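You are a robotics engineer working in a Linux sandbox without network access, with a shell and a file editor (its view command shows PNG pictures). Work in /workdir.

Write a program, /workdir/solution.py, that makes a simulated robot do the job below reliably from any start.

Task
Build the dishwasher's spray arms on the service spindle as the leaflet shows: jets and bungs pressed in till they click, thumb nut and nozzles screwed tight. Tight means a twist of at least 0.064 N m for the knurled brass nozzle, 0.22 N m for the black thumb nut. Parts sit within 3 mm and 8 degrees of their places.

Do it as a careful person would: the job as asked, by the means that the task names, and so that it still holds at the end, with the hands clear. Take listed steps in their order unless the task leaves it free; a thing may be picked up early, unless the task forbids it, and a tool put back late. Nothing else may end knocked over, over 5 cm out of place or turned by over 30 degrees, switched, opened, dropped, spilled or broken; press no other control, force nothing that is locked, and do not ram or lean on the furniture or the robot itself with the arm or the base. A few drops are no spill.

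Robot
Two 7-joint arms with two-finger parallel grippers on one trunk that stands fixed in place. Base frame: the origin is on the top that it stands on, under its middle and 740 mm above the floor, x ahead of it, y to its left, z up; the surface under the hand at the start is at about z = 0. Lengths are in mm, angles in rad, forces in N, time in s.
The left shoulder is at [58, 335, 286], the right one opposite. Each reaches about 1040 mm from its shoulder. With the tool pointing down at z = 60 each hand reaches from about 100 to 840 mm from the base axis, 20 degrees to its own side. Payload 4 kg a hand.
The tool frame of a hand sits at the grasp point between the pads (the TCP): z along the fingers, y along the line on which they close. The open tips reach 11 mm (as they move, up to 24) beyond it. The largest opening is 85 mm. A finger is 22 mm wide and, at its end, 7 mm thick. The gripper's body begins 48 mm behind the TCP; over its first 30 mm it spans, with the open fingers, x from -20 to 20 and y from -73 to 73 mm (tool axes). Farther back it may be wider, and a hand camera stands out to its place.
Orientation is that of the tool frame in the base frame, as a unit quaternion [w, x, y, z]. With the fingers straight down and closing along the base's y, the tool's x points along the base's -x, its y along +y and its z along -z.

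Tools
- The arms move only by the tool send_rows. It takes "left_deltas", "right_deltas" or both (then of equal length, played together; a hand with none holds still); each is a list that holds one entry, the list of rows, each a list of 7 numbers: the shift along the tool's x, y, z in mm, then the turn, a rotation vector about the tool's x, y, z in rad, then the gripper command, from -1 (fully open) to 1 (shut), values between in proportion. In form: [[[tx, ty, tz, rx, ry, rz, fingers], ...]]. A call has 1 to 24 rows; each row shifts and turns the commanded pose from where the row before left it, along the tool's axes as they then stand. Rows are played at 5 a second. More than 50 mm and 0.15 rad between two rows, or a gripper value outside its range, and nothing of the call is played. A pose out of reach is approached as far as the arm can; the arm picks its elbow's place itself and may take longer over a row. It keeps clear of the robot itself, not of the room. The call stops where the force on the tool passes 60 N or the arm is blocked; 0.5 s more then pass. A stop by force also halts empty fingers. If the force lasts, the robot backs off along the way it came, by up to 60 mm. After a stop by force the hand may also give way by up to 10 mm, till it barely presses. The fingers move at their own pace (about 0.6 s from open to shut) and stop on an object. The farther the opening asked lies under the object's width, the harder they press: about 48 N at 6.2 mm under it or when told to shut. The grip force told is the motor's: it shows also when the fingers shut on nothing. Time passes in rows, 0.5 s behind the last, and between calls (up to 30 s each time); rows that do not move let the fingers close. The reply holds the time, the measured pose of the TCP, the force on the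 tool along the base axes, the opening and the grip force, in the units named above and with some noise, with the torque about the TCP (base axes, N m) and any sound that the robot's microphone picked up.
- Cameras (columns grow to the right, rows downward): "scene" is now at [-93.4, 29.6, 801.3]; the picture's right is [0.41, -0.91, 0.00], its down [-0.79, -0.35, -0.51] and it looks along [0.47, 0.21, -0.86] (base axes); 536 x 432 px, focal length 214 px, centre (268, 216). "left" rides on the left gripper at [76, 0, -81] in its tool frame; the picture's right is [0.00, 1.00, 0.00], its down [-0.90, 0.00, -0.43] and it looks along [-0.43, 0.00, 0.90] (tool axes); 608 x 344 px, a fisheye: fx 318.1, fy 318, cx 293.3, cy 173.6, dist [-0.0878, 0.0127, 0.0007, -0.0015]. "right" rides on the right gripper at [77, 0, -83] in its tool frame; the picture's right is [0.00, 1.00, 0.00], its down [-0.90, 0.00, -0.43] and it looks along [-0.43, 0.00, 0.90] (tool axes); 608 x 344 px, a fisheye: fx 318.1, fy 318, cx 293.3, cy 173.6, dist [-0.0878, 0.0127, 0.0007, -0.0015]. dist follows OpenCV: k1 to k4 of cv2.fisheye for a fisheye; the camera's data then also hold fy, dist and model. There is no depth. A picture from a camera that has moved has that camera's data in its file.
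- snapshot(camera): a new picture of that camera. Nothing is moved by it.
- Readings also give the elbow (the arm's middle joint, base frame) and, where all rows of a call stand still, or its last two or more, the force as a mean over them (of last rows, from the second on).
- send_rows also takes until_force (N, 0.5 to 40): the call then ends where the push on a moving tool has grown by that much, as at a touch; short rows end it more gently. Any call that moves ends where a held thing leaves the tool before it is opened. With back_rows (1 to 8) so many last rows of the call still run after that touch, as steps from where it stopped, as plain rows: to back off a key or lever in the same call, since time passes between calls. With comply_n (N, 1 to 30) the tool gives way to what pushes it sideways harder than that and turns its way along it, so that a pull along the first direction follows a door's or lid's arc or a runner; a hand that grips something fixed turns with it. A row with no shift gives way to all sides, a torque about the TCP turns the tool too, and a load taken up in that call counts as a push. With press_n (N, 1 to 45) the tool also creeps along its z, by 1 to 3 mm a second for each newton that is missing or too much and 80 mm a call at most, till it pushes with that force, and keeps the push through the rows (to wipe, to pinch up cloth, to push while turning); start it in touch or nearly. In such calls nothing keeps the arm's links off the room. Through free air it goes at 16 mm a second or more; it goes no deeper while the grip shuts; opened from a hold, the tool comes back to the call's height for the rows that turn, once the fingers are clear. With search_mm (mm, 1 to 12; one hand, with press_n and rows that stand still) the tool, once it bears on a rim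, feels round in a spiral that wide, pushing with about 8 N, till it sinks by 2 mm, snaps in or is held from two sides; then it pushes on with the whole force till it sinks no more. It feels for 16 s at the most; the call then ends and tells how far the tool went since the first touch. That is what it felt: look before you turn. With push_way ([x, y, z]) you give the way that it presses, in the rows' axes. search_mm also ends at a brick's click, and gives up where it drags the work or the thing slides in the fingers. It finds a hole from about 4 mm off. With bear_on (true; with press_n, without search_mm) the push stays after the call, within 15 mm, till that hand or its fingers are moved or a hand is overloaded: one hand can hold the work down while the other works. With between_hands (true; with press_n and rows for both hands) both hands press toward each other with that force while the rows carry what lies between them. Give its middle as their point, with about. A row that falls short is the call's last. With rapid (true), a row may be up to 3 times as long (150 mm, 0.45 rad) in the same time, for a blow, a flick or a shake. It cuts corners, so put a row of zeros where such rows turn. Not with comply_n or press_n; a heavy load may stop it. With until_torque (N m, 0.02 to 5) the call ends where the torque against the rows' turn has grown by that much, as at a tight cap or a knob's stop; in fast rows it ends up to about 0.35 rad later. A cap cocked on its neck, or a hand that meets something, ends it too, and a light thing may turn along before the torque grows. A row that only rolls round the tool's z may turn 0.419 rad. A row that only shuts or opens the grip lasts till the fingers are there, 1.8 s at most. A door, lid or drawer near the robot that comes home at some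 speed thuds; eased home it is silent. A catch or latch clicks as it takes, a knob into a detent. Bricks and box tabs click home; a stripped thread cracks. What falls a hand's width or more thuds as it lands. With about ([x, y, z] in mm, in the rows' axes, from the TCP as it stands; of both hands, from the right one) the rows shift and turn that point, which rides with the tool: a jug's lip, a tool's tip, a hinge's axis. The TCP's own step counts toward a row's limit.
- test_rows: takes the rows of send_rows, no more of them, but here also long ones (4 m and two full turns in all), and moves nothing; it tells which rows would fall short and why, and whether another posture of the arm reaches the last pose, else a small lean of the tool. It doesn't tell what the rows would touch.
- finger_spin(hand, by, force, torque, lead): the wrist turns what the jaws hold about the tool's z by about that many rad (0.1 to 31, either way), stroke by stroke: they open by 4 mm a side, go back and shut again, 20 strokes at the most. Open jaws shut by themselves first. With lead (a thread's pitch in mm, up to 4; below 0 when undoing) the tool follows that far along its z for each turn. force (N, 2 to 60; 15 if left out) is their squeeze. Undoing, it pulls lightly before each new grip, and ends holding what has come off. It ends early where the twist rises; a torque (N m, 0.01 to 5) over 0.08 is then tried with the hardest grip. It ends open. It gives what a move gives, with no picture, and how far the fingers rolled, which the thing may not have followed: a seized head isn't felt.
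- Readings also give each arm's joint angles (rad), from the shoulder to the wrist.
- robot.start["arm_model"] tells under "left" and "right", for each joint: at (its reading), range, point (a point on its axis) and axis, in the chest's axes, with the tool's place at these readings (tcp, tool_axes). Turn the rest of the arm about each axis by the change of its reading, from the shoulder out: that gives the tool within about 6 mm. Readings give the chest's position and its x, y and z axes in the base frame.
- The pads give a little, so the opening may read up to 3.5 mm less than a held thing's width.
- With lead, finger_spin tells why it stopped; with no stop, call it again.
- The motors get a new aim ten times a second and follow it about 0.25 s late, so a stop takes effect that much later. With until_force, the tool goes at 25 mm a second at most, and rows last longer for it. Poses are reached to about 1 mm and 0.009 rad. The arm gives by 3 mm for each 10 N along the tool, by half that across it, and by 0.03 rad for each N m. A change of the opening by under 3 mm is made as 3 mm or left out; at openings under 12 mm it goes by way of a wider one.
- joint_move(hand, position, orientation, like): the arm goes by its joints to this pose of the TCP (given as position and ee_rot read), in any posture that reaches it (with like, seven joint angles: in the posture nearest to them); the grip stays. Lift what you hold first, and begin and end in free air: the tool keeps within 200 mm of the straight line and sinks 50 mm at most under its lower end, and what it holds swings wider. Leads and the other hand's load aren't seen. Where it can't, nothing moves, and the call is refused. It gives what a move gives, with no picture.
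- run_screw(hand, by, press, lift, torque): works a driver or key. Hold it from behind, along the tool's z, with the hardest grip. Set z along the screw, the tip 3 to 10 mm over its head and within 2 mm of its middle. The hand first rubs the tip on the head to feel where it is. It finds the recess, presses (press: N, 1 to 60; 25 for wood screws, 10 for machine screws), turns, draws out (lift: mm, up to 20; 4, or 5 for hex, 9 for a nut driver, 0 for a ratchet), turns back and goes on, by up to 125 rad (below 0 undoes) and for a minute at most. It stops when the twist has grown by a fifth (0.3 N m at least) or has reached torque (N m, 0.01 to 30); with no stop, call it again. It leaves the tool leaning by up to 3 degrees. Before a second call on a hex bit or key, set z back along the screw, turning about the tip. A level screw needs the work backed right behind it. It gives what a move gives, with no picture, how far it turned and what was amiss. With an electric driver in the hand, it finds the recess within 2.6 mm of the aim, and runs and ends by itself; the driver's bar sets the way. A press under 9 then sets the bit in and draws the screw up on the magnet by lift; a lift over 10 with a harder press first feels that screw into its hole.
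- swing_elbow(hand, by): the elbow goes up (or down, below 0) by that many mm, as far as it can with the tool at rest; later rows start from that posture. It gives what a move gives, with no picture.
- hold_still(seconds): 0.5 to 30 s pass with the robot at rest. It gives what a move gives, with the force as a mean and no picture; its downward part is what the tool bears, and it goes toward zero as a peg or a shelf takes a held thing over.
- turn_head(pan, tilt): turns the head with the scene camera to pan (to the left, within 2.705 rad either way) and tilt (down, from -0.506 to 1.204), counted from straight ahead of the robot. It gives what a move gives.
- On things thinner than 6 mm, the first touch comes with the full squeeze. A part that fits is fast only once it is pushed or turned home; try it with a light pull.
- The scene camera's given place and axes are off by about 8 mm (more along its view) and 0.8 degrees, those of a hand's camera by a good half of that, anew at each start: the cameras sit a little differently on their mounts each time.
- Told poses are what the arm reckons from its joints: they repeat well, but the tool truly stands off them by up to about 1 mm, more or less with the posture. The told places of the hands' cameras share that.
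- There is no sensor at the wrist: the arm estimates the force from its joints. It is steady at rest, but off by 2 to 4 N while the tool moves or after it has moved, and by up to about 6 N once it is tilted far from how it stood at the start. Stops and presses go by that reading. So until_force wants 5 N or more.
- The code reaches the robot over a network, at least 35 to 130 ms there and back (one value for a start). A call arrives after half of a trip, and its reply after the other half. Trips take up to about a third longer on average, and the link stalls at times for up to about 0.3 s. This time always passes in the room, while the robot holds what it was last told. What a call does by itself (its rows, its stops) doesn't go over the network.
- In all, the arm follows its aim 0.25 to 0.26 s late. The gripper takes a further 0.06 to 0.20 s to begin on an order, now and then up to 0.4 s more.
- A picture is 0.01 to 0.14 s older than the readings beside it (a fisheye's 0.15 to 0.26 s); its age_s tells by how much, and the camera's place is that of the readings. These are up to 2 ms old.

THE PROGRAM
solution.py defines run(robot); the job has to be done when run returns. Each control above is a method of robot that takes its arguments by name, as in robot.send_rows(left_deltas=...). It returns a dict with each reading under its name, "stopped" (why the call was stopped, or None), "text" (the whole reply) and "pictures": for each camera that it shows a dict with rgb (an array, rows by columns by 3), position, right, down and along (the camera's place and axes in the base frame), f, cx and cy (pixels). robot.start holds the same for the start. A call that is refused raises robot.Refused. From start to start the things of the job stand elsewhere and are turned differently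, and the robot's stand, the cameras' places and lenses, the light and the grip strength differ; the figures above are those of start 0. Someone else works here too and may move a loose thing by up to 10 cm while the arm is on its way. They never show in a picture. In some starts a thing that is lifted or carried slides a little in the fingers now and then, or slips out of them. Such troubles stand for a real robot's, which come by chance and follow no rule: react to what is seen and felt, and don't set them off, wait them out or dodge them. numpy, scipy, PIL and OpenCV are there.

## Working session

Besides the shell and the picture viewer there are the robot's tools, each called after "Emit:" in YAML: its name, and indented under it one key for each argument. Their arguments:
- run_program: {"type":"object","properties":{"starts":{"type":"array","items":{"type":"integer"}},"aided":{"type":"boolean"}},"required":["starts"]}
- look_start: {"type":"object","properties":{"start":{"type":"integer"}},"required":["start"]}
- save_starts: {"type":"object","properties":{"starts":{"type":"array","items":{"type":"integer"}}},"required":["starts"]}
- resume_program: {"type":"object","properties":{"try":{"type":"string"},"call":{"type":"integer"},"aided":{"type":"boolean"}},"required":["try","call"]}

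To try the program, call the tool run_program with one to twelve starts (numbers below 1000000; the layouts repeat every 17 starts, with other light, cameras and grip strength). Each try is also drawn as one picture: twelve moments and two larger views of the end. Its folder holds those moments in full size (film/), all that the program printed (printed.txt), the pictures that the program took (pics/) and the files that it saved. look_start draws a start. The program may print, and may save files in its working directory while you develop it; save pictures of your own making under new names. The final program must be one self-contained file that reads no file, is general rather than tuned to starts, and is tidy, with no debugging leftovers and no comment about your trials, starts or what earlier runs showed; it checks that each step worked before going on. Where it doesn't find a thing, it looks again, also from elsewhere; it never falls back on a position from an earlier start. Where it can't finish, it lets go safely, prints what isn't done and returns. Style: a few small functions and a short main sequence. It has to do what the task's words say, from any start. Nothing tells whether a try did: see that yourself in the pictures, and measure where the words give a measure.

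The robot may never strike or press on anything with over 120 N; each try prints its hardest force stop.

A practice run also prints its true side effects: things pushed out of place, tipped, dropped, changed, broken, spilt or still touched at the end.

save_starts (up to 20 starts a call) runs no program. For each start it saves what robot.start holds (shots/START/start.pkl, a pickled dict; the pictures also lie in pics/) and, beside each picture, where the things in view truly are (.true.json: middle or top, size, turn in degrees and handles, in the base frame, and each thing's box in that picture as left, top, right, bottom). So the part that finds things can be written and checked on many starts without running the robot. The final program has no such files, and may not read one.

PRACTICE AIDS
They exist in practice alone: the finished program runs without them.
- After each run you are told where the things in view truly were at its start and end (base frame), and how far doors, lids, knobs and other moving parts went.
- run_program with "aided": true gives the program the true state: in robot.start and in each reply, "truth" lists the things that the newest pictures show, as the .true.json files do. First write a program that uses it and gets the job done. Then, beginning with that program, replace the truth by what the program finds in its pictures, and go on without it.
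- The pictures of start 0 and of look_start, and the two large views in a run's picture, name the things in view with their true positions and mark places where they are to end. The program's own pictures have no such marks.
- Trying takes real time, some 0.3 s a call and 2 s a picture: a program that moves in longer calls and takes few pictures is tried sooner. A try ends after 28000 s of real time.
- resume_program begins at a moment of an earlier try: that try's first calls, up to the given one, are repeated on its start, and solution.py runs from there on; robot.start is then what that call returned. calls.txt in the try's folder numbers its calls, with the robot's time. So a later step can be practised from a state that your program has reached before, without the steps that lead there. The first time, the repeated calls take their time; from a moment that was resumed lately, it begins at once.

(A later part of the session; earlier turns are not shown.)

View /workdir/tmp/ov0.png

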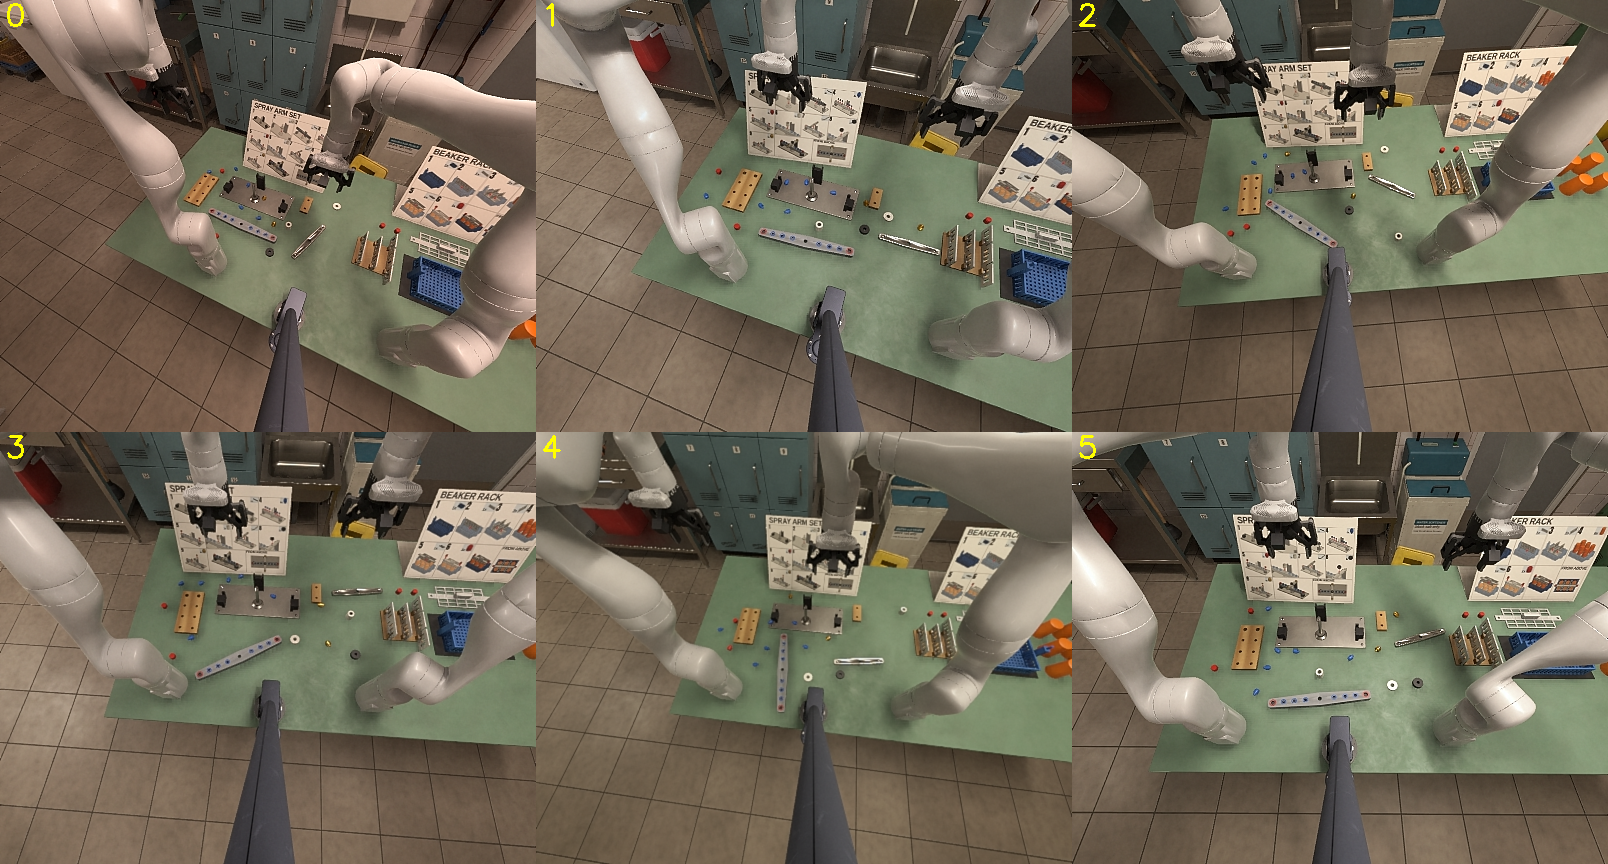

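View /workdir/tmp/ov1.png

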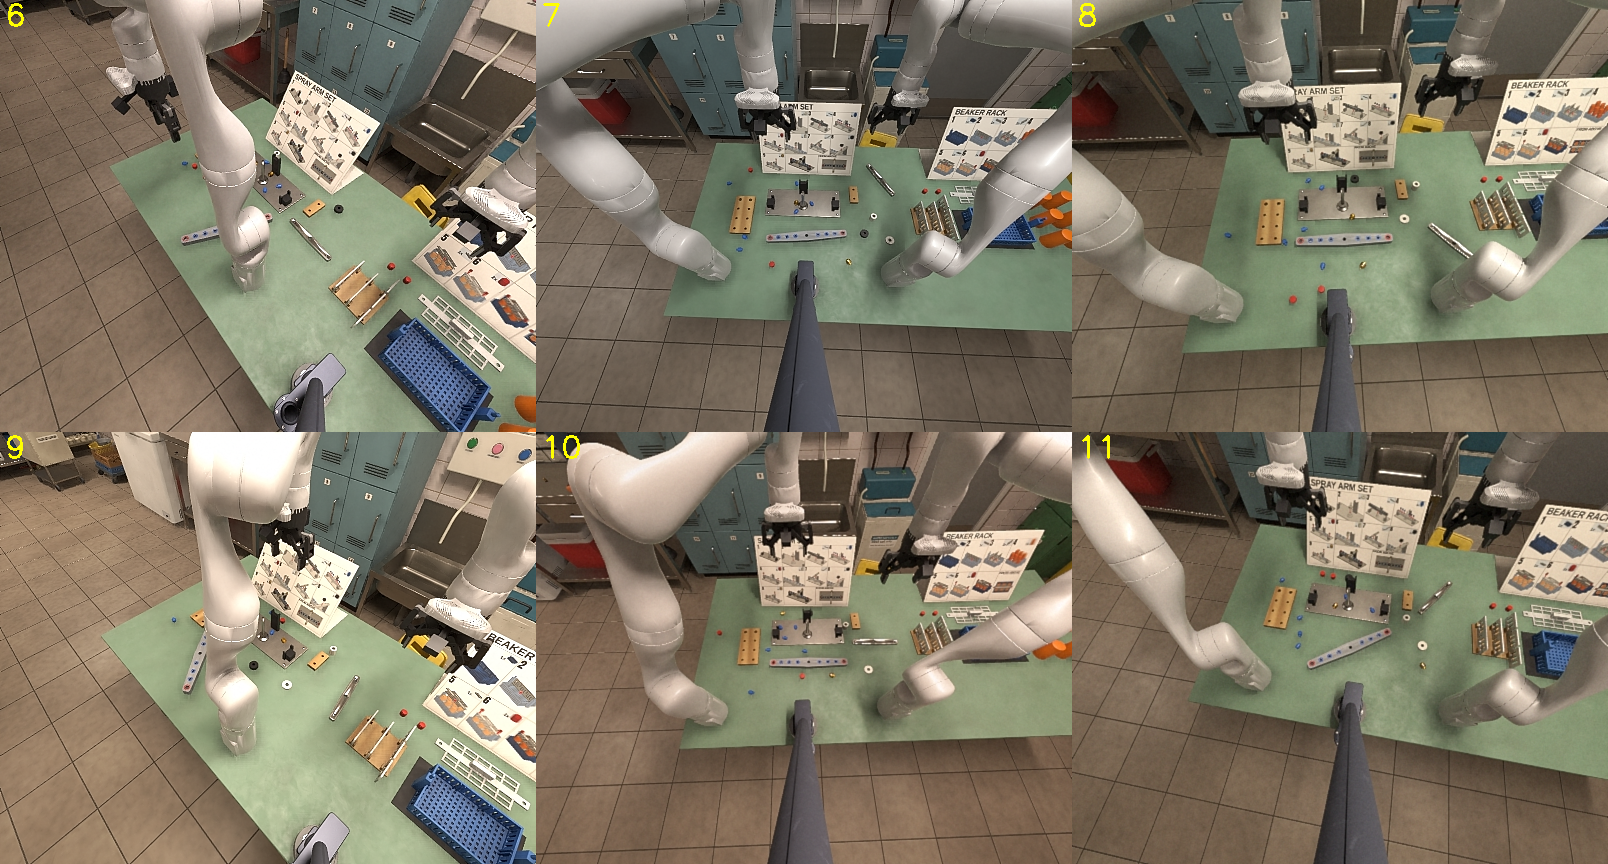

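View /workdir/tmp/ov2.png

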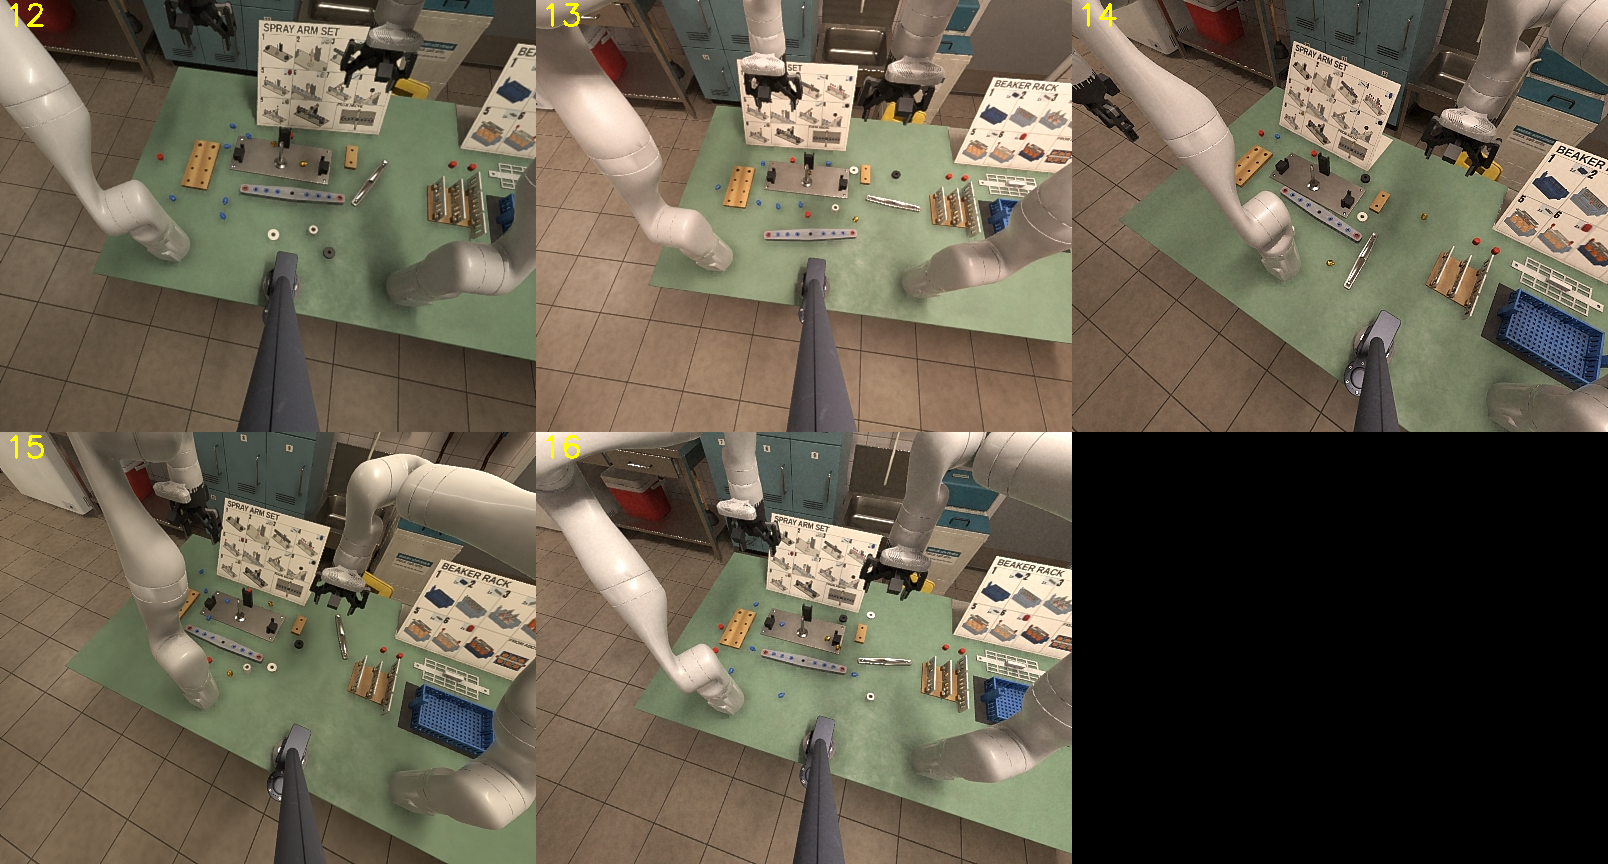

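```bash
cd /workdir; cat > ov.py <<'E'
import pickle, json, cv2, numpy as np,sys
ab={'bearing ring':'ring','black thumb nut':'nut','blue jet':'jet','grey wash arm':'WASH','knurled brass nozzle':'noz','red bung':'bung','spacer sleeve':'slv','steel rinse arm':'RINSE','spray arm leaflet':'leaf'}
for s in map(int,sys.argv[1:]):
    d=pickle.load(open(f'shots/{s}/start.pkl','rb'))
    seen={}
    for c in ['scene','left','right']:
        for t in json.load(open(f'shots/{s}/pics/000_{c}.true.json'))['things']:
            seen[(t['name'],tuple(t.get('centre',t.get('top',[]))))]=t
    print('==',s,' '.join('%s(%d,%d,%d|%d,t%d)'%(ab.get(t['name'],t['name']),*t['centre'],t['yaw'],t['tilt']) for k,t in sorted(seen.items())))
E
python3 ov.py 8 9 10 11 12 13 14 15 16
```

```text
== 8 ring(330,-247,5|-77,t0) nut(509,-83,9|128,t0) jet(169,44,8|169,t90) jet(256,170,8|-155,t90) jet(293,369,8|64,t90) jet(304,106,8|-73,t90) jet(472,43,16|-38,t90) jet(511,98,8|136,t90) WASH(255,-30,11|-90,t0) noz(167,-85,10|141,t90) noz(340,-62,17|71,t90) bung(69,133,11|54,t0) bung(95,48,11|26,t0) short divider(335,-518,36|0,t0) slv(462,-308,15|178,t0) RINSE(228,-395,7|-138,t0)
== 9 ring(297,358,5|-149,t0) nut(269,496,9|-50,t0) jet(194,901,8|72,t90) jet(385,622,16|31,t90) jet(429,559,16|23,t90) jet(505,729,8|-96,t90) jet(514,641,8|-65,t90) jet(578,914,8|128,t90) WASH(161,671,11|-144,t0) noz(202,452,10|146,t90) noz(430,498,18|-109,t90) bung(507,574,11|-150,t0) bung(507,845,11|97,t0) short divider(335,82,36|0,t0) slv(526,332,15|-143,t0) RINSE(400,188,7|9,t0)
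== 10 ring(213,-276,5|-83,t0) nut(504,-44,9|8,t0) jet(132,199,8|-103,t90) jet(306,-15,8|84,t90) jet(318,145,8|94,t90) jet(371,71,16|74,t90) jet(427,22,16|5,t90) jet(427,91,16|27,t90) WASH(249,-30,11|-91,t0) noz(191,-123,10|70,t90) noz(510,82,10|102,t90) bung(190,-2,11|175,t0) bung(408,365,11|77,t0) slv(424,-205,15|-96,t0) leaf(650,-28,133|-93,t0) RINSE(341,-326,7|88,t0)
== 11 ring(273,-221,5|125,t0) nut(517,87,9|134,t0) jet(195,219,8|-22,t90) jet(241,225,8|-170,t90) jet(309,241,8|-43,t90) jet(383,-24,16|37,t90) jet(422,82,16|-158,t90) jet(464,354,8|-125,t90) WASH(216,33,11|124,t0) noz(195,-225,10|37,t90) noz(376,118,18|-22,t90) bung(513,151,11|83,t0) bung(518,196,11|-175,t0) slv(365,-152,15|20,t0) leaf(659,62,133|-90,t0) RINSE(488,-262,7|-36,t0)
== 12 ring(145,49,5|-57,t0) nut(119,-117,9|27,t0) jet(176,212,8|44,t90) jet(205,382,8|60,t90) jet(224,216,8|-179,t90) jet(424,257,8|-73,t90) jet(471,193,16|-64,t90) jet(509,258,8|-106,t90) WASH(282,16,11|94,t0) noz(395,-3,18|107,t90) noz(454,104,18|68,t90) bung(339,465,11|69,t0) bung(499,55,11|38,t0) slv(174,-63,15|-6,t0) leaf(645,-24,133|-85,t0) RINSE(371,-222,7|152,t0)
== 13 ring(470,-109,5|-128,t0) nut(467,-274,9|46,t0) jet(275,164,8|26,t90) jet(278,236,8|-143,t90) jet(292,81,8|16,t90) jet(325,409,8|151,t90) jet(456,257,8|-177,t90) jet(491,-7,8|6,t90) WASH(176,30,11|99,t0) noz(255,-124,10|-34,t90) noz(430,67,18|63,t90) bung(251,49,11|173,t0) bung(482,139,11|-88,t0) slv(285,-47,15|164,t0) leaf(651,142,133|-88,t0) RINSE(339,-260,7|-97,t0)
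== 14 ring(323,216,5|160,t0) nut(462,284,9|-75,t0) jet(61,468,8|-112,t90) jet(129,684,8|168,t90) jet(178,430,8|113,t90) jet(279,827,8|-136,t90) jet(288,781,8|-97,t90) jet(461,679,8|73,t90) WASH(256,340,11|-94,t0) noz(133,216,10|114,t90) noz(431,44,10|-178,t90) bung(435,737,11|175,t0) bung(459,502,11|17,t0) short divider(285,-68,36|0,t0) slv(154,379,15|74,t0) RINSE(194,144,7|3,t0)
== 15 ring(244,167,5|44,t0) nut(372,114,9|178,t0) jet(148,512,8|78,t90) jet(183,468,8|-60,t90) jet(334,482,10|-153,t112) jet(437,458,16|65,t90) jet(452,571,8|43,t90) jet(540,649,8|-179,t90) WASH(255,370,11|-90,t0) noz(159,288,10|38,t90) noz(506,290,10|-129,t90) bung(171,380,11|82,t0) bung(523,398,11|-29,t0) short divider(335,-118,36|0,t0) slv(199,242,15|70,t0) RINSE(479,-21,7|25,t0)
== 16 ring(558,-79,5|-143,t0) nut(504,28,9|127,t0) jet(126,166,8|-43,t90) jet(157,374,8|174,t90) jet(267,332,8|-107,t90) jet(274,-64,8|-74,t90) jet(403,258,16|-47,t90) jet(474,402,8|-38,t90) WASH(268,130,11|-87,t0) noz(361,18,18|130,t90) noz(387,67,18|149,t90) bung(218,464,11|-147,t0) bung(321,491,11|39,t0) slv(201,-127,15|-120,t0) leaf(658,181,133|-92,t0) RINSE(357,-162,7|-76,t0)
```

```bash
cd /workdir; cat > lib0.py <<'E'
import numpy as np, cv2, pickle, os
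from scipy.spatial.transform import Rotation as Rot
def qR(q): return Rot.from_quat([q[1],q[2],q[3],q[0]]).as_matrix()
def Rq(R):
    q=Rot.from_matrix(R).as_quat(); return [q[3],q[0],q[1],q[2]]
DOWN=np.diag([-1.,1,-1])
def Rz(a): return Rot.from_euler('z',a,degrees=True).as_matrix()
def Ry(a): return Rot.from_euler('y',a,degrees=True).as_matrix()
def Rx(a): return Rot.from_euler('x',a,degrees=True).as_matrix()
class Arm:
    def __init__(s,robot,side):
        s.r=robot; s.side=side; s.g=-1.; s.read(robot.start); s.sync()
    def read(s,o):
        s.o=o; s.p=np.array(o[s.side+'_position'],float); s.R=qR(o[s.side+'_ee_rot']); s.f=np.array(o[s.side+'_force']); s.w=o[s.side+'_opening']; s.q=np.array(o[s.side+'_joint angles'])
    def sync(s): s.cp=s.p.copy(); s.cR=s.R.copy()
    def rows(s,p,R,step=45,turn=.14,nmin=1):
        p=np.array(p,float); rv=Rot.from_matrix(s.cR.T@R).as_rotvec()
        n=int(max(nmin,np.ceil(np.linalg.norm(p-s.cp)/step),np.ceil(np.linalg.norm(rv)/turn)))
        out=[]; Rc=s.cR; dR=Rot.from_rotvec(rv/n).as_matrix()
        for i in range(n):
            out.append([*map(float,Rc.T@(p-s.cp)/n),*map(float,rv/n),float(s.g)]); Rc=Rc@dR
        return out
    def send(s,rows,**k):
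        o=s.r.send_rows(**{s.side+'_deltas':[rows]},**k); s.read(o); return o
    def go(s,p,R=None,step=45,turn=.14,still=0,**k):
        R=s.cR if R is None else R
        rows=s.rows(p,R,step,turn)+[[0,0,0,0,0,0,float(s.g)]]*still
        for i in range(0,len(rows),24):
            o=s.send(rows[i:i+24],**k)
            if o['stopped']: s.sync(); print('STOP',o['stopped']); return o
        s.cp=np.array(p,float); s.cR=R
        if np.linalg.norm(s.p-s.cp)>3: print('SHORT',s.p,s.cp,o['text'][-300:])
        return o
    def jgo(s,p,R,**k):
        o=s.r.joint_move(hand=s.side,position=list(map(float,p)),orientation=list(map(float,Rq(R))),**k); s.read(o); s.sync(); return o
    def grip(s,w,n=1):
        s.g=float(np.clip(1-2*w/85.,-1,1)); return s.send([[0,0,0,0,0,0,s.g]]*n)
    def snap(s,name=None):
        o=s.r.snapshot(camera=s.side); pic=o['pictures'][s.side]
        if name: pickle.dump(dict(pic=pic,p=s.p,R=s.R,truth=o.get('truth')),open(name+'.pkl','wb'))
        return pic
E
cat lib0.py > solution.py; cat >> solution.py <<'E'
def run(robot):
    print(os.getcwd(), os.listdir('.'), os.path.exists('/workdir/lib0.py'), [a for a in dir(robot) if a[0]!='_'])
    print(robot.start.get('truth'))
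    L=Arm(robot,'left')
    # leaflet at 632,286 yaw -82
    Y=Rz(8)
    c=np.array([632,286,0.])
    R=Y@Ry(-35)@DOWN
    o=L.go(c+Y@[-260,0,260],R,still=2); print(o['text']); print(list(o['pictures']))
    L.snap('l0')
    k=1
    for (dx,z) in [(-95,255),(-135,180),(-175,110)]:
        for dy in ([140,50,-50,-140] if k%8==1 else [-140,-50,50,140]):
            o=L.go(c+Y@[dx,dy,z],R,still=2); L.snap('l%d'%k); k+=1
    print(o['text'])
E
```

```text
(no output)
```

Emit:
run_program:
  starts: [1]
  aided: true

```text
start 1: the program ran to its end; ended at 23 s after 26 calls; force stops 0; side effects: none; picture: runs/003_start1/film.png
truly, at the start (base frame, mm): bearing ring middle [395.0, -112.0, 5.0], turned -52.0 degrees; grey wash arm middle [210.0, 134.0, 11.0], turned -86.0 degrees; spacer sleeve middle [279.0, 108.0, 15.0], turned 171.0 degrees; steel rinse arm middle [311.0, -192.0, 7.0], turned 90.0 degrees; blue jet middle [302.0, 234.0, 8.0], turned 123.0 degrees; blue jet middle [273.0, 544.0, 8.0], turned 40.0 degrees; blue jet middle [418.0, 278.0, 16.0], turned -94.0 degrees; blue jet middle [295.0, 331.0, 8.0], turned -122.0 degrees; blue jet middle [441.0, 207.0, 16.0], turned 14.0 degrees; blue jet middle [425.0, 99.0, 16.0], turned 98.0 degrees; red bung middle [384.0, 547.0, 11.0], turned -129.0 degrees; red bung middle [190.0, 375.0, 11.0], turned 110.0 degrees; knurled brass nozzle middle [422.0, -26.0, 9.0], turned 105.0 degrees; knurled brass nozzle middle [386.0, -223.0, 10.0], turned 164.0 degrees; black thumb nut middle [317.0, -42.0, 9.0], turned 148.0 degrees; spray arm leaflet middle [632.0, 286.0, 133.0], turned -82.0 degrees
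truly, at the end (base frame, mm): bearing ring middle [395.0, -112.0, 5.0], turned -52.0 degrees; grey wash arm middle [210.0, 134.0, 11.0], turned -86.0 degrees; spacer sleeve middle [279.0, 108.0, 15.0], turned 171.0 degrees; steel rinse arm middle [311.0, -192.0, 7.0], turned 90.0 degrees; blue jet middle [302.0, 234.0, 8.0], turned 123.0 degrees; blue jet middle [273.0, 544.0, 8.0], turned 40.0 degrees; blue jet middle [418.0, 278.0, 16.0], turned -94.0 degrees; blue jet middle [295.0, 331.0, 8.0], turned -122.0 degrees; blue jet middle [441.0, 207.0, 16.0], turned 14.0 degrees; blue jet middle [425.0, 99.0, 16.0], turned 98.0 degrees; red bung middle [190.0, 375.0, 11.0], turned 110.0 degrees; knurled brass nozzle middle [422.0, -26.0, 9.0], turned 105.0 degrees; knurled brass nozzle middle [386.0, -223.0, 10.0], turned 164.0 degrees; black thumb nut middle [317.0, -42.0, 9.0], turned 148.0 degrees; spray arm leaflet middle [632.0, 286.0, 133.0], turned -82.0 degrees; short divider middle [335.0, -318.0, 36.0], turned 0.0 degrees
f: [2.094, -4.887]
chest position: [-0.0, -0.0, 285.9]
chest axes: [[1.0, 0.0, 0.0], [0.0, 1.0, 0.0], [0.0, 0.0, 1.0]]
head pan, tilt: [0.333, 1.084]
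[]
SHORT [446.  401.6 119.8] [439.21885384 400.28223696 110.        ] right_joint angles: [0.056, 0.316, -0.576, 1.389, 0.171, 1.487, 2.517]
right_elbow: [188.0, -329.1, 687.2]
left joints allow a turn about the tool's z of: [1.92, -4.538]
chest position: [-0.0, -0.0, 285.9]
chest axes: [[1.0, 0.0, 0.0], [0.0, 1.0, 0.0], [0.0, 0.0, 1.0]]
head pan, tilt: [0.333, 1.084]
SHORT [458.7 312.4 119.9] [451.74443292 311.15811077 110.        ] int angles: [0.056, 0.316, -0.576, 1.389, 0.171, 1.487, 2.517]
right_elbow: [188.0, -329.1, 687.2]
left joints allow a turn about the tool's z of: [3.142, -4.189]
chest position: [-0.0, -0.0, 285.9]
chest axes: [[1.0, -0.0001, 0.0], [0.0001, 1.0, 0.0], [0.0, 0.0, 1.0]]
head pan, tilt: [0.333, 1.084]
SHORT [472.4 213.2 120. ] [465.66174302 212.13130389 110.        ] ight_joint angles: [0.056, 0.316, -0.576, 1.389, 0.171, 1.487, 2.517]
right_elbow: [188.0, -329.1, 687.2]
left joints allow a turn about the tool's z of: [2.094, -4.014]
chest position: [-0.0, -0.0, 285.9]
chest axes: [[1.0, 0.0, 0.0], [0.0, 1.0, 0.0], [0.0, 0.0, 1.0]]
head pan, tilt: [0.333, 1.084]
SHORT [484.9 124.2 119.5] [478.1873221  123.00717771 110.        ] ight_joint angles: [0.056, 0.316, -0.576, 1.389, 0.171, 1.487, 2.517]
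right_elbow: [188.0, -329.1, 687.2]
left joints allow a turn about the tool's z of: [2.094, -4.014]
chest position: [-0.0, -0.0, 285.9]
chest axes: [[1.0, 0.0, 0.0], [0.0, 1.0, 0.0], [0.0, 0.0, 1.0]]
head pan, tilt: [0.333, 1.084]
time: 22.7
left_position: [484.9, 124.2, 119.5]
left_ee_rot: [0.297, -0.066, 0.952, 0.021]
left_force: [0.1, 0.6, -1.5]
left_mean force: [0.14, 0.17, -1.46]
left_wrist_torque: [-0.02, -0.04, -0.11]
left_opening: 85.2
left_grasp_force: 0.1
left_joint angles: [-0.059, 1.007, -1.325, 2.155, 1.716, 1.428, 0.904]
left_elbow: [410.9, 361.1, 516.0]
right_position: [438.3, -141.4, 351.9]
right_ee_rot: [0.0, 0.001, 1.0, 0.0]
right_force: [-0.1, 0.6, 0.2]
right_mean force: [-0.05, 0.62, 0.13]
right_wrist_torque: [-0.12, -0.06, -0.04]
right_opening: 85.2
right_grasp_force: 0.0
right_joint angles: [0.056, 0.316, -0.576, 1.389, 0.171, 1.487, 2.517]
right_elbow: [188.0, -329.1, 687.2]
left joints allow a turn about the tool's z of: [2.094, -4.014]
chest position: [-0.0, -0.0, 285.9]
chest axes: [[1.0, 0.0, 0.0], [0.0, 1.0, 0.0], [0.0, 0.0, 1.0]]
head pan, tilt: [0.333, 1.084]
```

```bash
cd /workdir; ls -R runs/003_start1 | head -80; cut -c1-400 runs/003_start1/printed.txt | head -90; cat runs/003_start1/calls.txt | cut -c1-200
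```

```text
runs/003_start1:
calls.txt
film
film.png
l0.pkl
l1.pkl
l10.pkl
l11.pkl
l12.pkl
l2.pkl
l3.pkl
l4.pkl
l5.pkl
l6.pkl
l7.pkl
l8.pkl
l9.pkl
pics
printed.txt
solution.py

runs/003_start1/film:
00_0s.png
01_0s.png
02_6s.png
03_6s.png
04_6s.png
05_12s.png
06_12s.png
07_18s.png
08_18s.png
09_18s.png
10_23s.png
11_23s.png

runs/003_start1/pics:
000_left.json
000_left.png
000_right.json
000_right.png
000_scene.json
000_scene.png
002_left.json
002_left.png
004_left.json
004_left.png
007_left.json
007_left.png
009_left.json
009_left.png
011_left.json
011_left.png
013_left.json
013_left.png
016_left.json
016_left.png
018_left.json
018_left.png
020_left.json
020_left.png
023_left.json
023_left.png
025_left.json
025_left.png
027_left.json
027_left.png
029_left.json
029_left.png
/workdir/runs/003_start1 ['.link', 'solution.py', 'printed.txt', 'pics'] True ['Refused', 'start']
[{'name': 'bearing ring', 'centre': [395.0, -112.0, 5.0], 'size': [34.0, 34.0, 9.0], 'yaw': -52.0, 'tilt': 0, 'foot_top_z': [0.0, 9.0]}, {'name': 'grey wash arm', 'centre': [210.0, 134.0, 11.0], 'size': [324.0, 41.0, 22.0], 'yaw': -86.0, 'tilt': 0, 'foot_top_z': [0.0, 22.0]}, {'name': 'spacer sleeve', 'centre': [279.0, 108.0, 15.0], 'size': [25.0, 25.0, 30.0], 'yaw': 171.0, 'tilt': 0, 'foot_top_z'
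time: 2.2
left_position: [374.6, 250.2, 259.7]
left_ee_rot: [0.301, -0.065, 0.951, 0.02]
left_force: [0.8, -0.2, 0.6]
left_mean force: [0.85, -0.3, 0.55]
left_wrist_torque: [0.11, 0.02, 0.15]
left_opening: 85.2
left_grasp_force: 0.2
left_joint angles: [-1.569, 0.255, -2.321, 2.377, 1.012, 0.778, 1.576]
left_elbow: [44.1, 432.0, 693.9]
right_position: [438.3, -141.3, 351.9]
right_ee_rot: [0.0, 0.001, 1.0, 0.0]
right_force: [-0.1, -0.5, 0.0]
right_mean force: [-0.12, -0.29, -0.09]
right_wrist_torque: [0.05, -0.03, 0.03]
right_opening: 85.2
right_grasp_force: 0.1
right_joint angles: [0.056, 0.316, -0.576, 1.389, 0.171, 1.487, 2.517]
right_elbow: [188.0, -329.1, 687.2]
left joints allow a turn about the tool's z of: [2.094, -4.887]
chest position: [-0.0, -0.0, 285.9]
chest axes: [[1.0, 0.0, 0.0], [0.0, 1.0, 0.0], [0.0, 0.0, 1.0]]
head pan, tilt: [0.333, 1.084]
[]
SHORT [446.  401.6 119.8] [439.21885384 400.28223696 110.        ] right_joint angles: [0.056, 0.316, -0.576, 1.389, 0.171, 1.487, 2.517]
right_elbow: [188.0, -329.1, 687.2]
left joints allow a turn about the tool's z of: [1.92, -4.538]
chest position: [-0.0, -0.0, 285.9]
chest axes: [[1.0, 0.0, 0.0], [0.0, 1.0, 0.0], [0.0, 0.0, 1.0]]
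head pan, tilt: [0.333, 1.084]
SHORT [458.7 312.4 119.9] [451.74443292 311.15811077 110.        ] int angles: [0.056, 0.316, -0.576, 1.389, 0.171, 1.487, 2.517]
right_elbow: [188.0, -329.1, 687.2]
left joints allow a turn about the tool's z of: [3.142, -4.189]
chest position: [-0.0, -0.0, 285.9]
chest axes: [[1.0, -0.0001, 0.0], [0.0001, 1.0, 0.0], [0.0, 0.0, 1.0]]
head pan, tilt: [0.333, 1.084]
SHORT [472.4 213.2 120. ] [465.66174302 212.13130389 110.        ] ight_joint angles: [0.056, 0.316, -0.576, 1.389, 0.171, 1.487, 2.517]
right_elbow: [188.0, -329.1, 687.2]
left joints allow a turn about the tool's z of: [2.094, -4.014]
chest position: [-0.0, -0.0, 285.9]
chest axes: [[1.0, 0.0, 0.0], [0.0, 1.0, 0.0], [0.0, 0.0, 1.0]]
head pan, tilt: [0.333, 1.084]
SHORT [484.9 124.2 119.5] [478.1873221  123.00717771 110.        ] ight_joint angles: [0.056, 0.316, -0.576, 1.389, 0.171, 1.487, 2.517]
right_elbow: [188.0, -329.1, 687.2]
left joints allow a turn about the tool's z of: [2.094, -4.014]
chest position: [-0.0, -0.0, 285.9]
chest axes: [[1.0, 0.0, 0.0], [0.0, 1.0, 0.0], [0.0, 0.0, 1.0]]
head pan, tilt: [0.333, 1.084]
time: 22.7
left_position: [484.9, 124.2, 119.5]
left_ee_rot: [0.297, -0.066, 0.952, 0.021]
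left_force: [0.1, 0.6, -1.5]
left_mean force: [0.14, 0.17, -1.46]
left_wrist_torque: [-0.02, -0.04, -0.11]
left_opening: 85.2
left_grasp_force: 0.1
left_joint angles: [-0.059, 1.007, -1.325, 2.155, 1.716, 1.428, 0.904]
left_elbow: [410.9, 361.1, 516.0]
right_position: [438.3, -141.4, 351.9]
right_ee_rot: [0.0, 0.001, 1.0, 0.0]
right_force: [-0.1, 0.6, 0.2]
right_mean force: [-0.05, 0.62, 0.13]
right_wrist_torque: [-0.12, -0.06, -0.04]
right_opening: 85.2
right_grasp_force: 0.0
right_joint angles: [0.056, 0.316, -0.576, 1.389, 0.171, 1.487, 2.517]
right_elbow: [188.0, -329.1, 687.2]
left joints allow a turn about the tool's z of: [2.094, -4.014]
chest position: [-0.0, -0.0, 285.9]
chest axes: [[1.0, 0.0, 0.0], [0.0, 1.0, 0.0], [0.0, 0.0, 1.0]]
head pan, tilt: [0.333, 1.084]
1 2.2 s send_rows
2 2.2 s snapshot
3 4.2 s send_rows
4 4.3 s snapshot
5 5.9 s send_rows
6 5.9 s snapshot
7 7.5 s send_rows
8 7.6 s snapshot
9 8.9 s send_rows
10 9.0 s snapshot
11 10.4 s send_rows
12 10.5 s snapshot
13 11.8 s send_rows
14 11.9 s snapshot
15 13.5 s send_rows
16 13.6 s snapshot
17 14.9 s send_rows
18 15.0 s snapshot
19 18.0 s send_rows
20 18.0 s snapshot
21 19.4 s send_rows
22 19.5 s snapshot
23 21.1 s send_rows
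24 21.1 s snapshot
25 22.7 s send_rows
26 22.8 s snapshot
```

```bash
cd /workdir; cat > mont.py <<'E'
import sys,cv2,pickle,numpy as np
def load(f):
    if f.endswith('.pkl'): return pickle.load(open(f,'rb'))['pic']['rgb'][:,:,::-1].copy()
    return cv2.imread(f)
out,cols,scale,rot=sys.argv[1],int(sys.argv[2]),float(sys.argv[3]),int(sys.argv[4])
ims=[]
for f in sys.argv[5:]:
    im=load(f)
    if rot: im=im[::-1,::-1].copy()
    im=cv2.resize(im,None,fx=scale,fy=scale,interpolation=cv2.INTER_CUBIC if scale>1 else cv2.INTER_AREA)
    cv2.putText(im,f.split('/')[-1][:-4],(3,14),0,.5,(0,255,255),1)
    ims.append(im)
h=max(i.shape[0] for i in ims); w=max(i.shape[1] for i in ims)
ims=[cv2.copyMakeBorder(i,0,h-i.shape[0],0,w-i.shape[1],0) for i in ims]
while len(ims)%cols: ims.append(ims[0]*0)
cv2.imwrite(out,np.vstack([np.hstack(ims[i:i+cols]) for i in range(0,len(ims),cols)]))
E
R=runs/003_start1; python3 mont.py tmp/a.png 2 1.4 1 $R/l0.pkl $R/l2.pkl $R/l1.pkl $R/l4.pkl;  python3 mont.py tmp/b.png 2 1.4 1 $R/l8.pkl $R/l6.pkl $R/l9.pkl $R/l11.pkl
```

```text
(no output)
```

View /workdir/tmp/a.png

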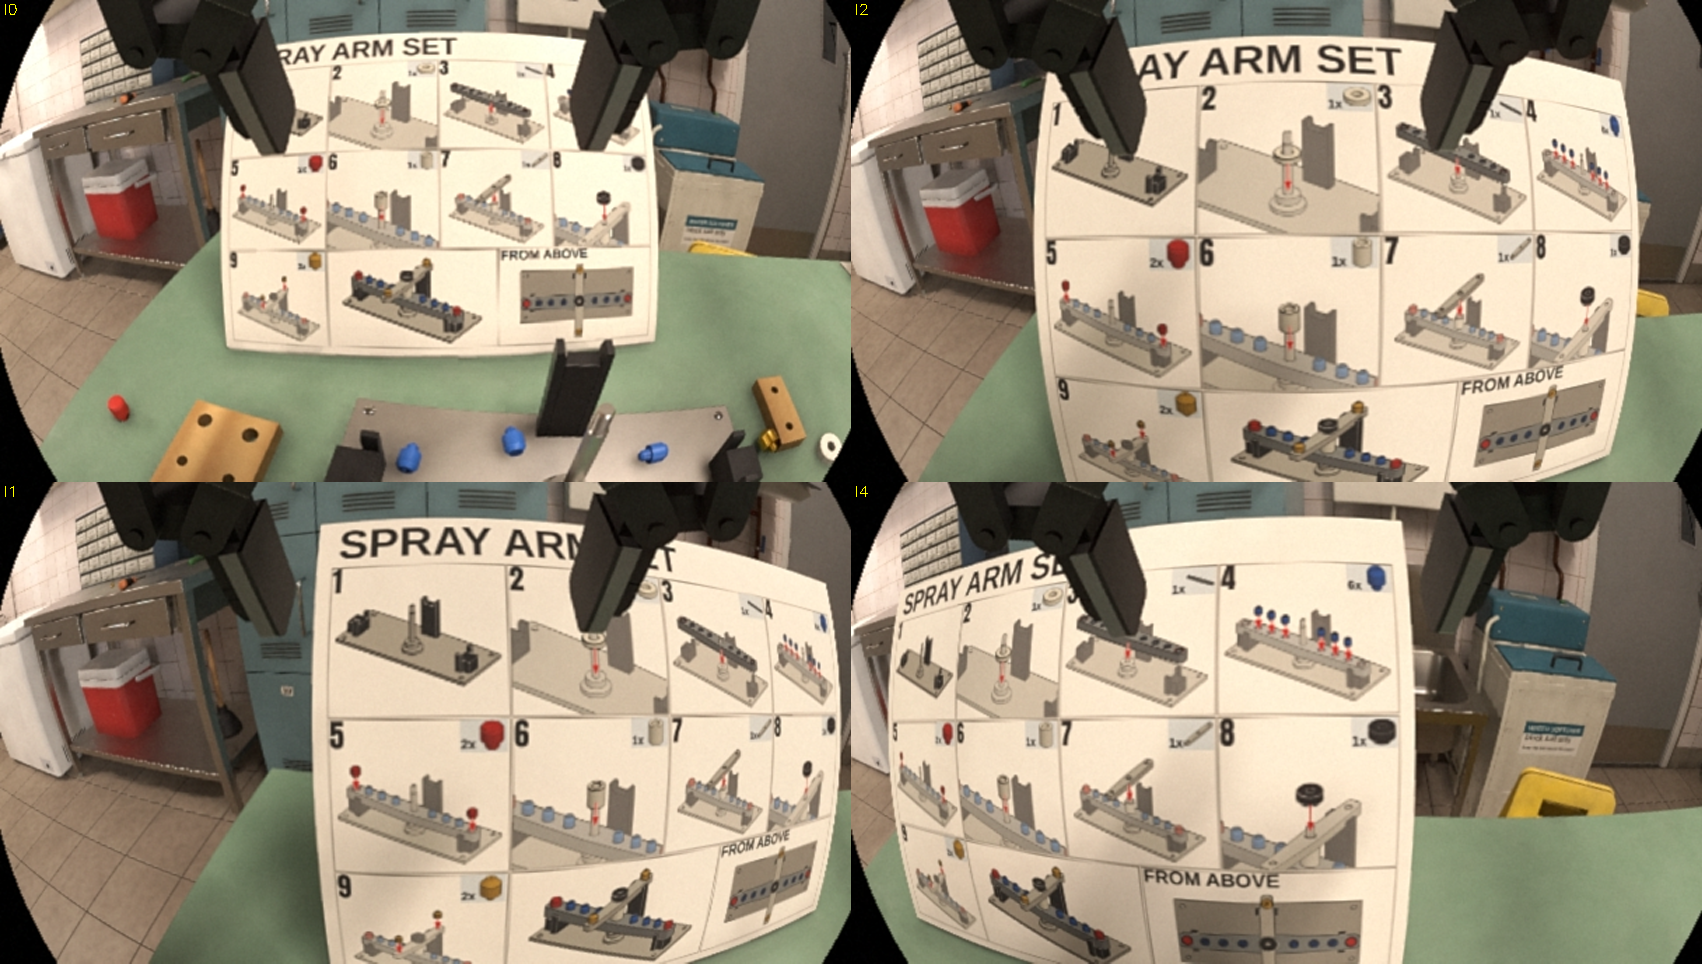

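View /workdir/tmp/b.png

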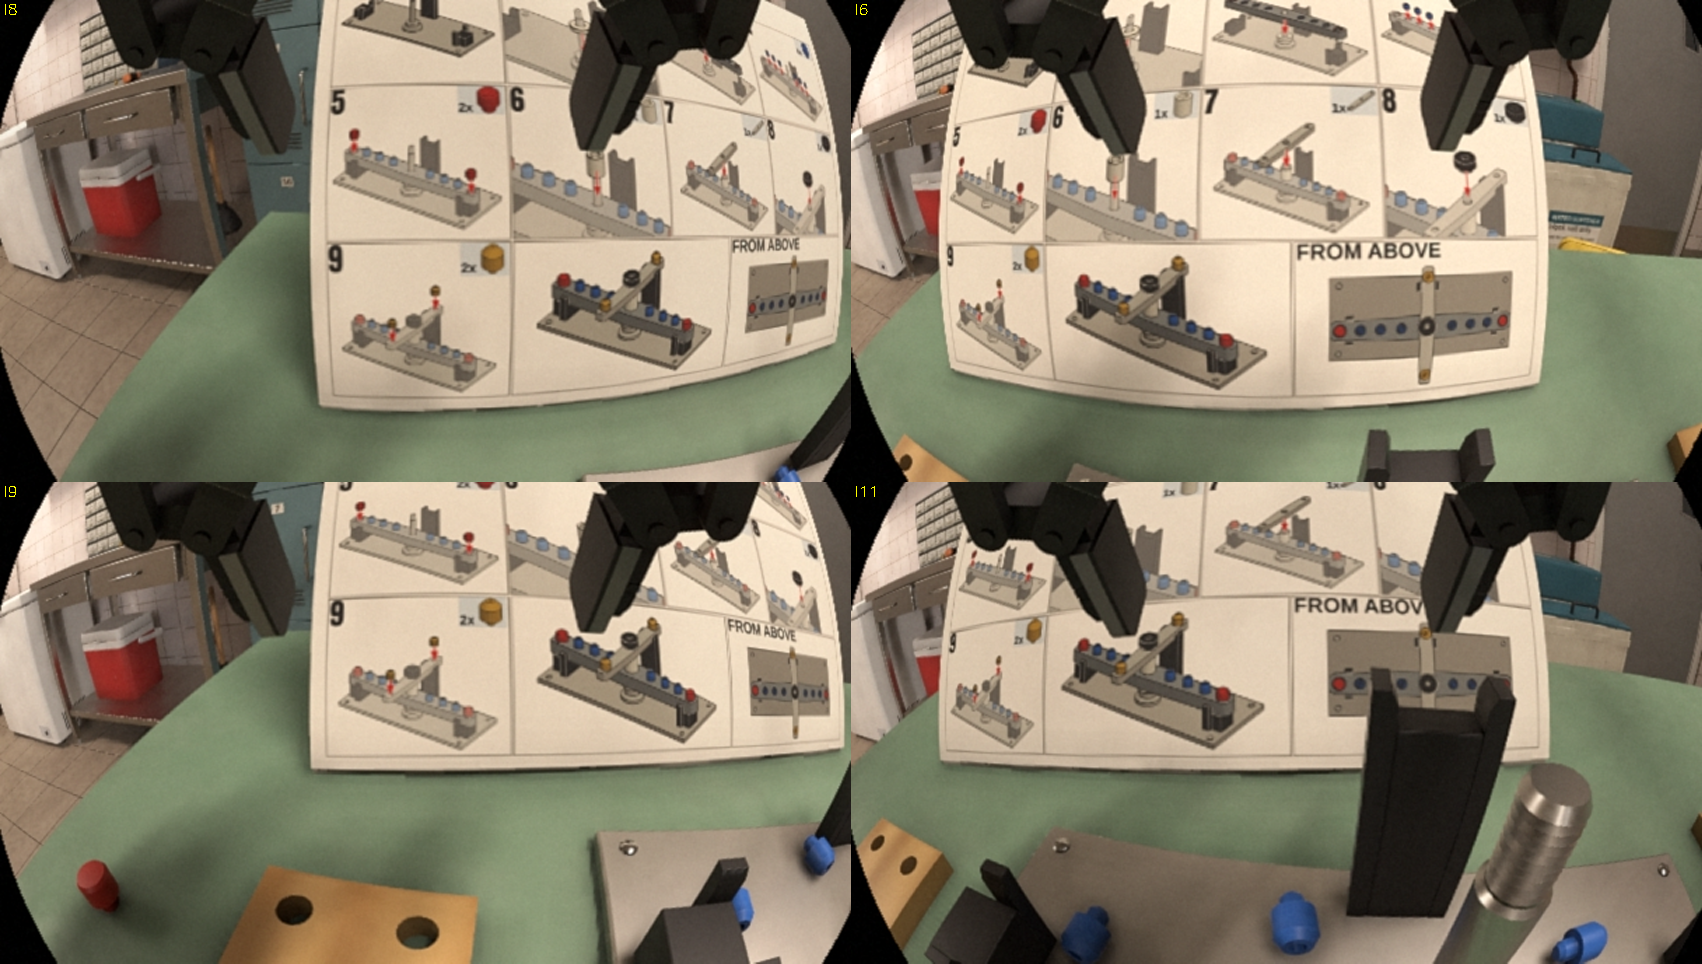

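```bash
cd /workdir; python3 - <<'E'
s=open('lib0.py').read()
s=s.replace("if np.linalg.norm(s.p-s.cp)>3: print('SHORT',s.p,s.cp,o['text'][-300:])","if np.linalg.norm(s.p-s.cp)>3: print('SHORT',s.p,s.cp,extra(o)); s.sync()")
s+='''
def extra(o):
    return ' | '.join(l for l in o['text'].split('\\n') if not l.startswith(('left_','right_','chest','head','time')))
'''
open('lib0.py','w').write(s)
E
cat lib0.py > solution.py; cat >> solution.py <<'E'
def run(robot):
    L=Arm(robot,'left'); Rr=Arm(robot,'right')
    def look(A,name,x,y,z,yaw=0,tilt=0):
        R=Rz(yaw)@Ry(-tilt)@DOWN
        p=np.array([x,y,z],float)
        A.go([A.cp[0],A.cp[1],max(A.cp[2],170)]); A.go([x,y,max(z,170)],R); o=A.go(p,R,still=2); A.snap(name)
    look(L,'a0',400,190,260)
    look(L,'a1',400,190,160)
    look(L,'a2',400,310,130)
    look(L,'a3',400,70,130)
    look(L,'a4',370,460,80)
    look(L,'a5',395,547,45)
    look(L,'a6',290,544,35)
    look(L,'a7',315,331,35)
    look(L,'a8',230,134,130)
    look(L,'a9',225,240,50)
    look(L,'a10',225,134,50)
    look(L,'a11',290,108,55)
    L.go([290,108,200]);L.go([350,400,300])
    look(Rr,'b0',330,-42,45)
    look(Rr,'b1',405,-112,35)
    look(Rr,'b2',330,-192,100)
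    look(Rr,'b3',325,-120,40)
    look(Rr,'b4',325,-192,40)
    look(Rr,'b5',400,-223,40)
    look(Rr,'b6',440,-26,55)
E
```

```text
(no output)
```

Emit:
run_program:
  starts: [1]
  aided: true

```text
start 1: the program ran to its end; ended at 85 s after 78 calls; force stops 0; side effects: none; picture: runs/004_start1/film.png
truly, at the start (base frame, mm): bearing ring middle [395.0, -112.0, 5.0], turned -52.0 degrees; grey wash arm middle [210.0, 134.0, 11.0], turned -86.0 degrees; spacer sleeve middle [279.0, 108.0, 15.0], turned 171.0 degrees; steel rinse arm middle [311.0, -192.0, 7.0], turned 90.0 degrees; blue jet middle [302.0, 234.0, 8.0], turned 123.0 degrees; blue jet middle [273.0, 544.0, 8.0], turned 40.0 degrees; blue jet middle [418.0, 278.0, 16.0], turned -94.0 degrees; blue jet middle [295.0, 331.0, 8.0], turned -122.0 degrees; blue jet middle [441.0, 207.0, 16.0], turned 14.0 degrees; blue jet middle [425.0, 99.0, 16.0], turned 98.0 degrees; red bung middle [384.0, 547.0, 11.0], turned -129.0 degrees; red bung middle [190.0, 375.0, 11.0], turned 110.0 degrees; knurled brass nozzle middle [422.0, -26.0, 9.0], turned 105.0 degrees; knurled brass nozzle middle [386.0, -223.0, 10.0], turned 164.0 degrees; black thumb nut middle [317.0, -42.0, 9.0], turned 148.0 degrees; spray arm leaflet middle [632.0, 286.0, 133.0], turned -82.0 degrees
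truly, at the end (base frame, mm): bearing ring middle [395.0, -112.0, 5.0], turned -52.0 degrees; grey wash arm middle [210.0, 134.0, 11.0], turned -86.0 degrees; spacer sleeve middle [279.0, 108.0, 15.0], turned 171.0 degrees; steel rinse arm middle [311.0, -192.0, 7.0], turned 90.0 degrees; blue jet middle [302.0, 234.0, 8.0], turned 123.0 degrees; blue jet middle [418.0, 278.0, 16.0], turned -94.0 degrees; blue jet middle [295.0, 331.0, 8.0], turned -122.0 degrees; blue jet middle [441.0, 207.0, 16.0], turned 14.0 degrees; blue jet middle [425.0, 99.0, 16.0], turned 98.0 degrees; red bung middle [384.0, 547.0, 11.0], turned -129.0 degrees; red bung middle [190.0, 375.0, 11.0], turned 110.0 degrees; knurled brass nozzle middle [422.0, -26.0, 9.0], turned 105.0 degrees; knurled brass nozzle middle [386.0, -223.0, 10.0], turned 164.0 degrees; black thumb nut middle [317.0, -42.0, 9.0], turned 148.0 degrees; short divider middle [335.0, -318.0, 36.0], turned 0.0 degrees; red locking cap middle [485.0, -380.0, 10.0], turned 0.0 degrees
SHORT [226.2 240.  114.5] [225. 240.  50.] left hand out of reach, approached as far as the arm can: row 2 (row 2: joint 4 at its end (1 is at the shoulder); short by 25.0 mm and 0.0 rad) | left joints allow a turn about the tool's z of: [2.094, -5.236]
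```

```bash
cd /workdir; R=runs/004_start1; python3 mont.py tmp/a.png 2 1.4 0 $R/a{0,1,2,3,4,8}.pkl;  python3 mont.py tmp/b.png 2 1.4 0 $R/a{5,6,7,9,10,11}.pkl; python3 mont.py tmp/c.png 2 1.4 0 $R/b{0,1,2,3,5,6}.pkl
```

```text
(no output)
```

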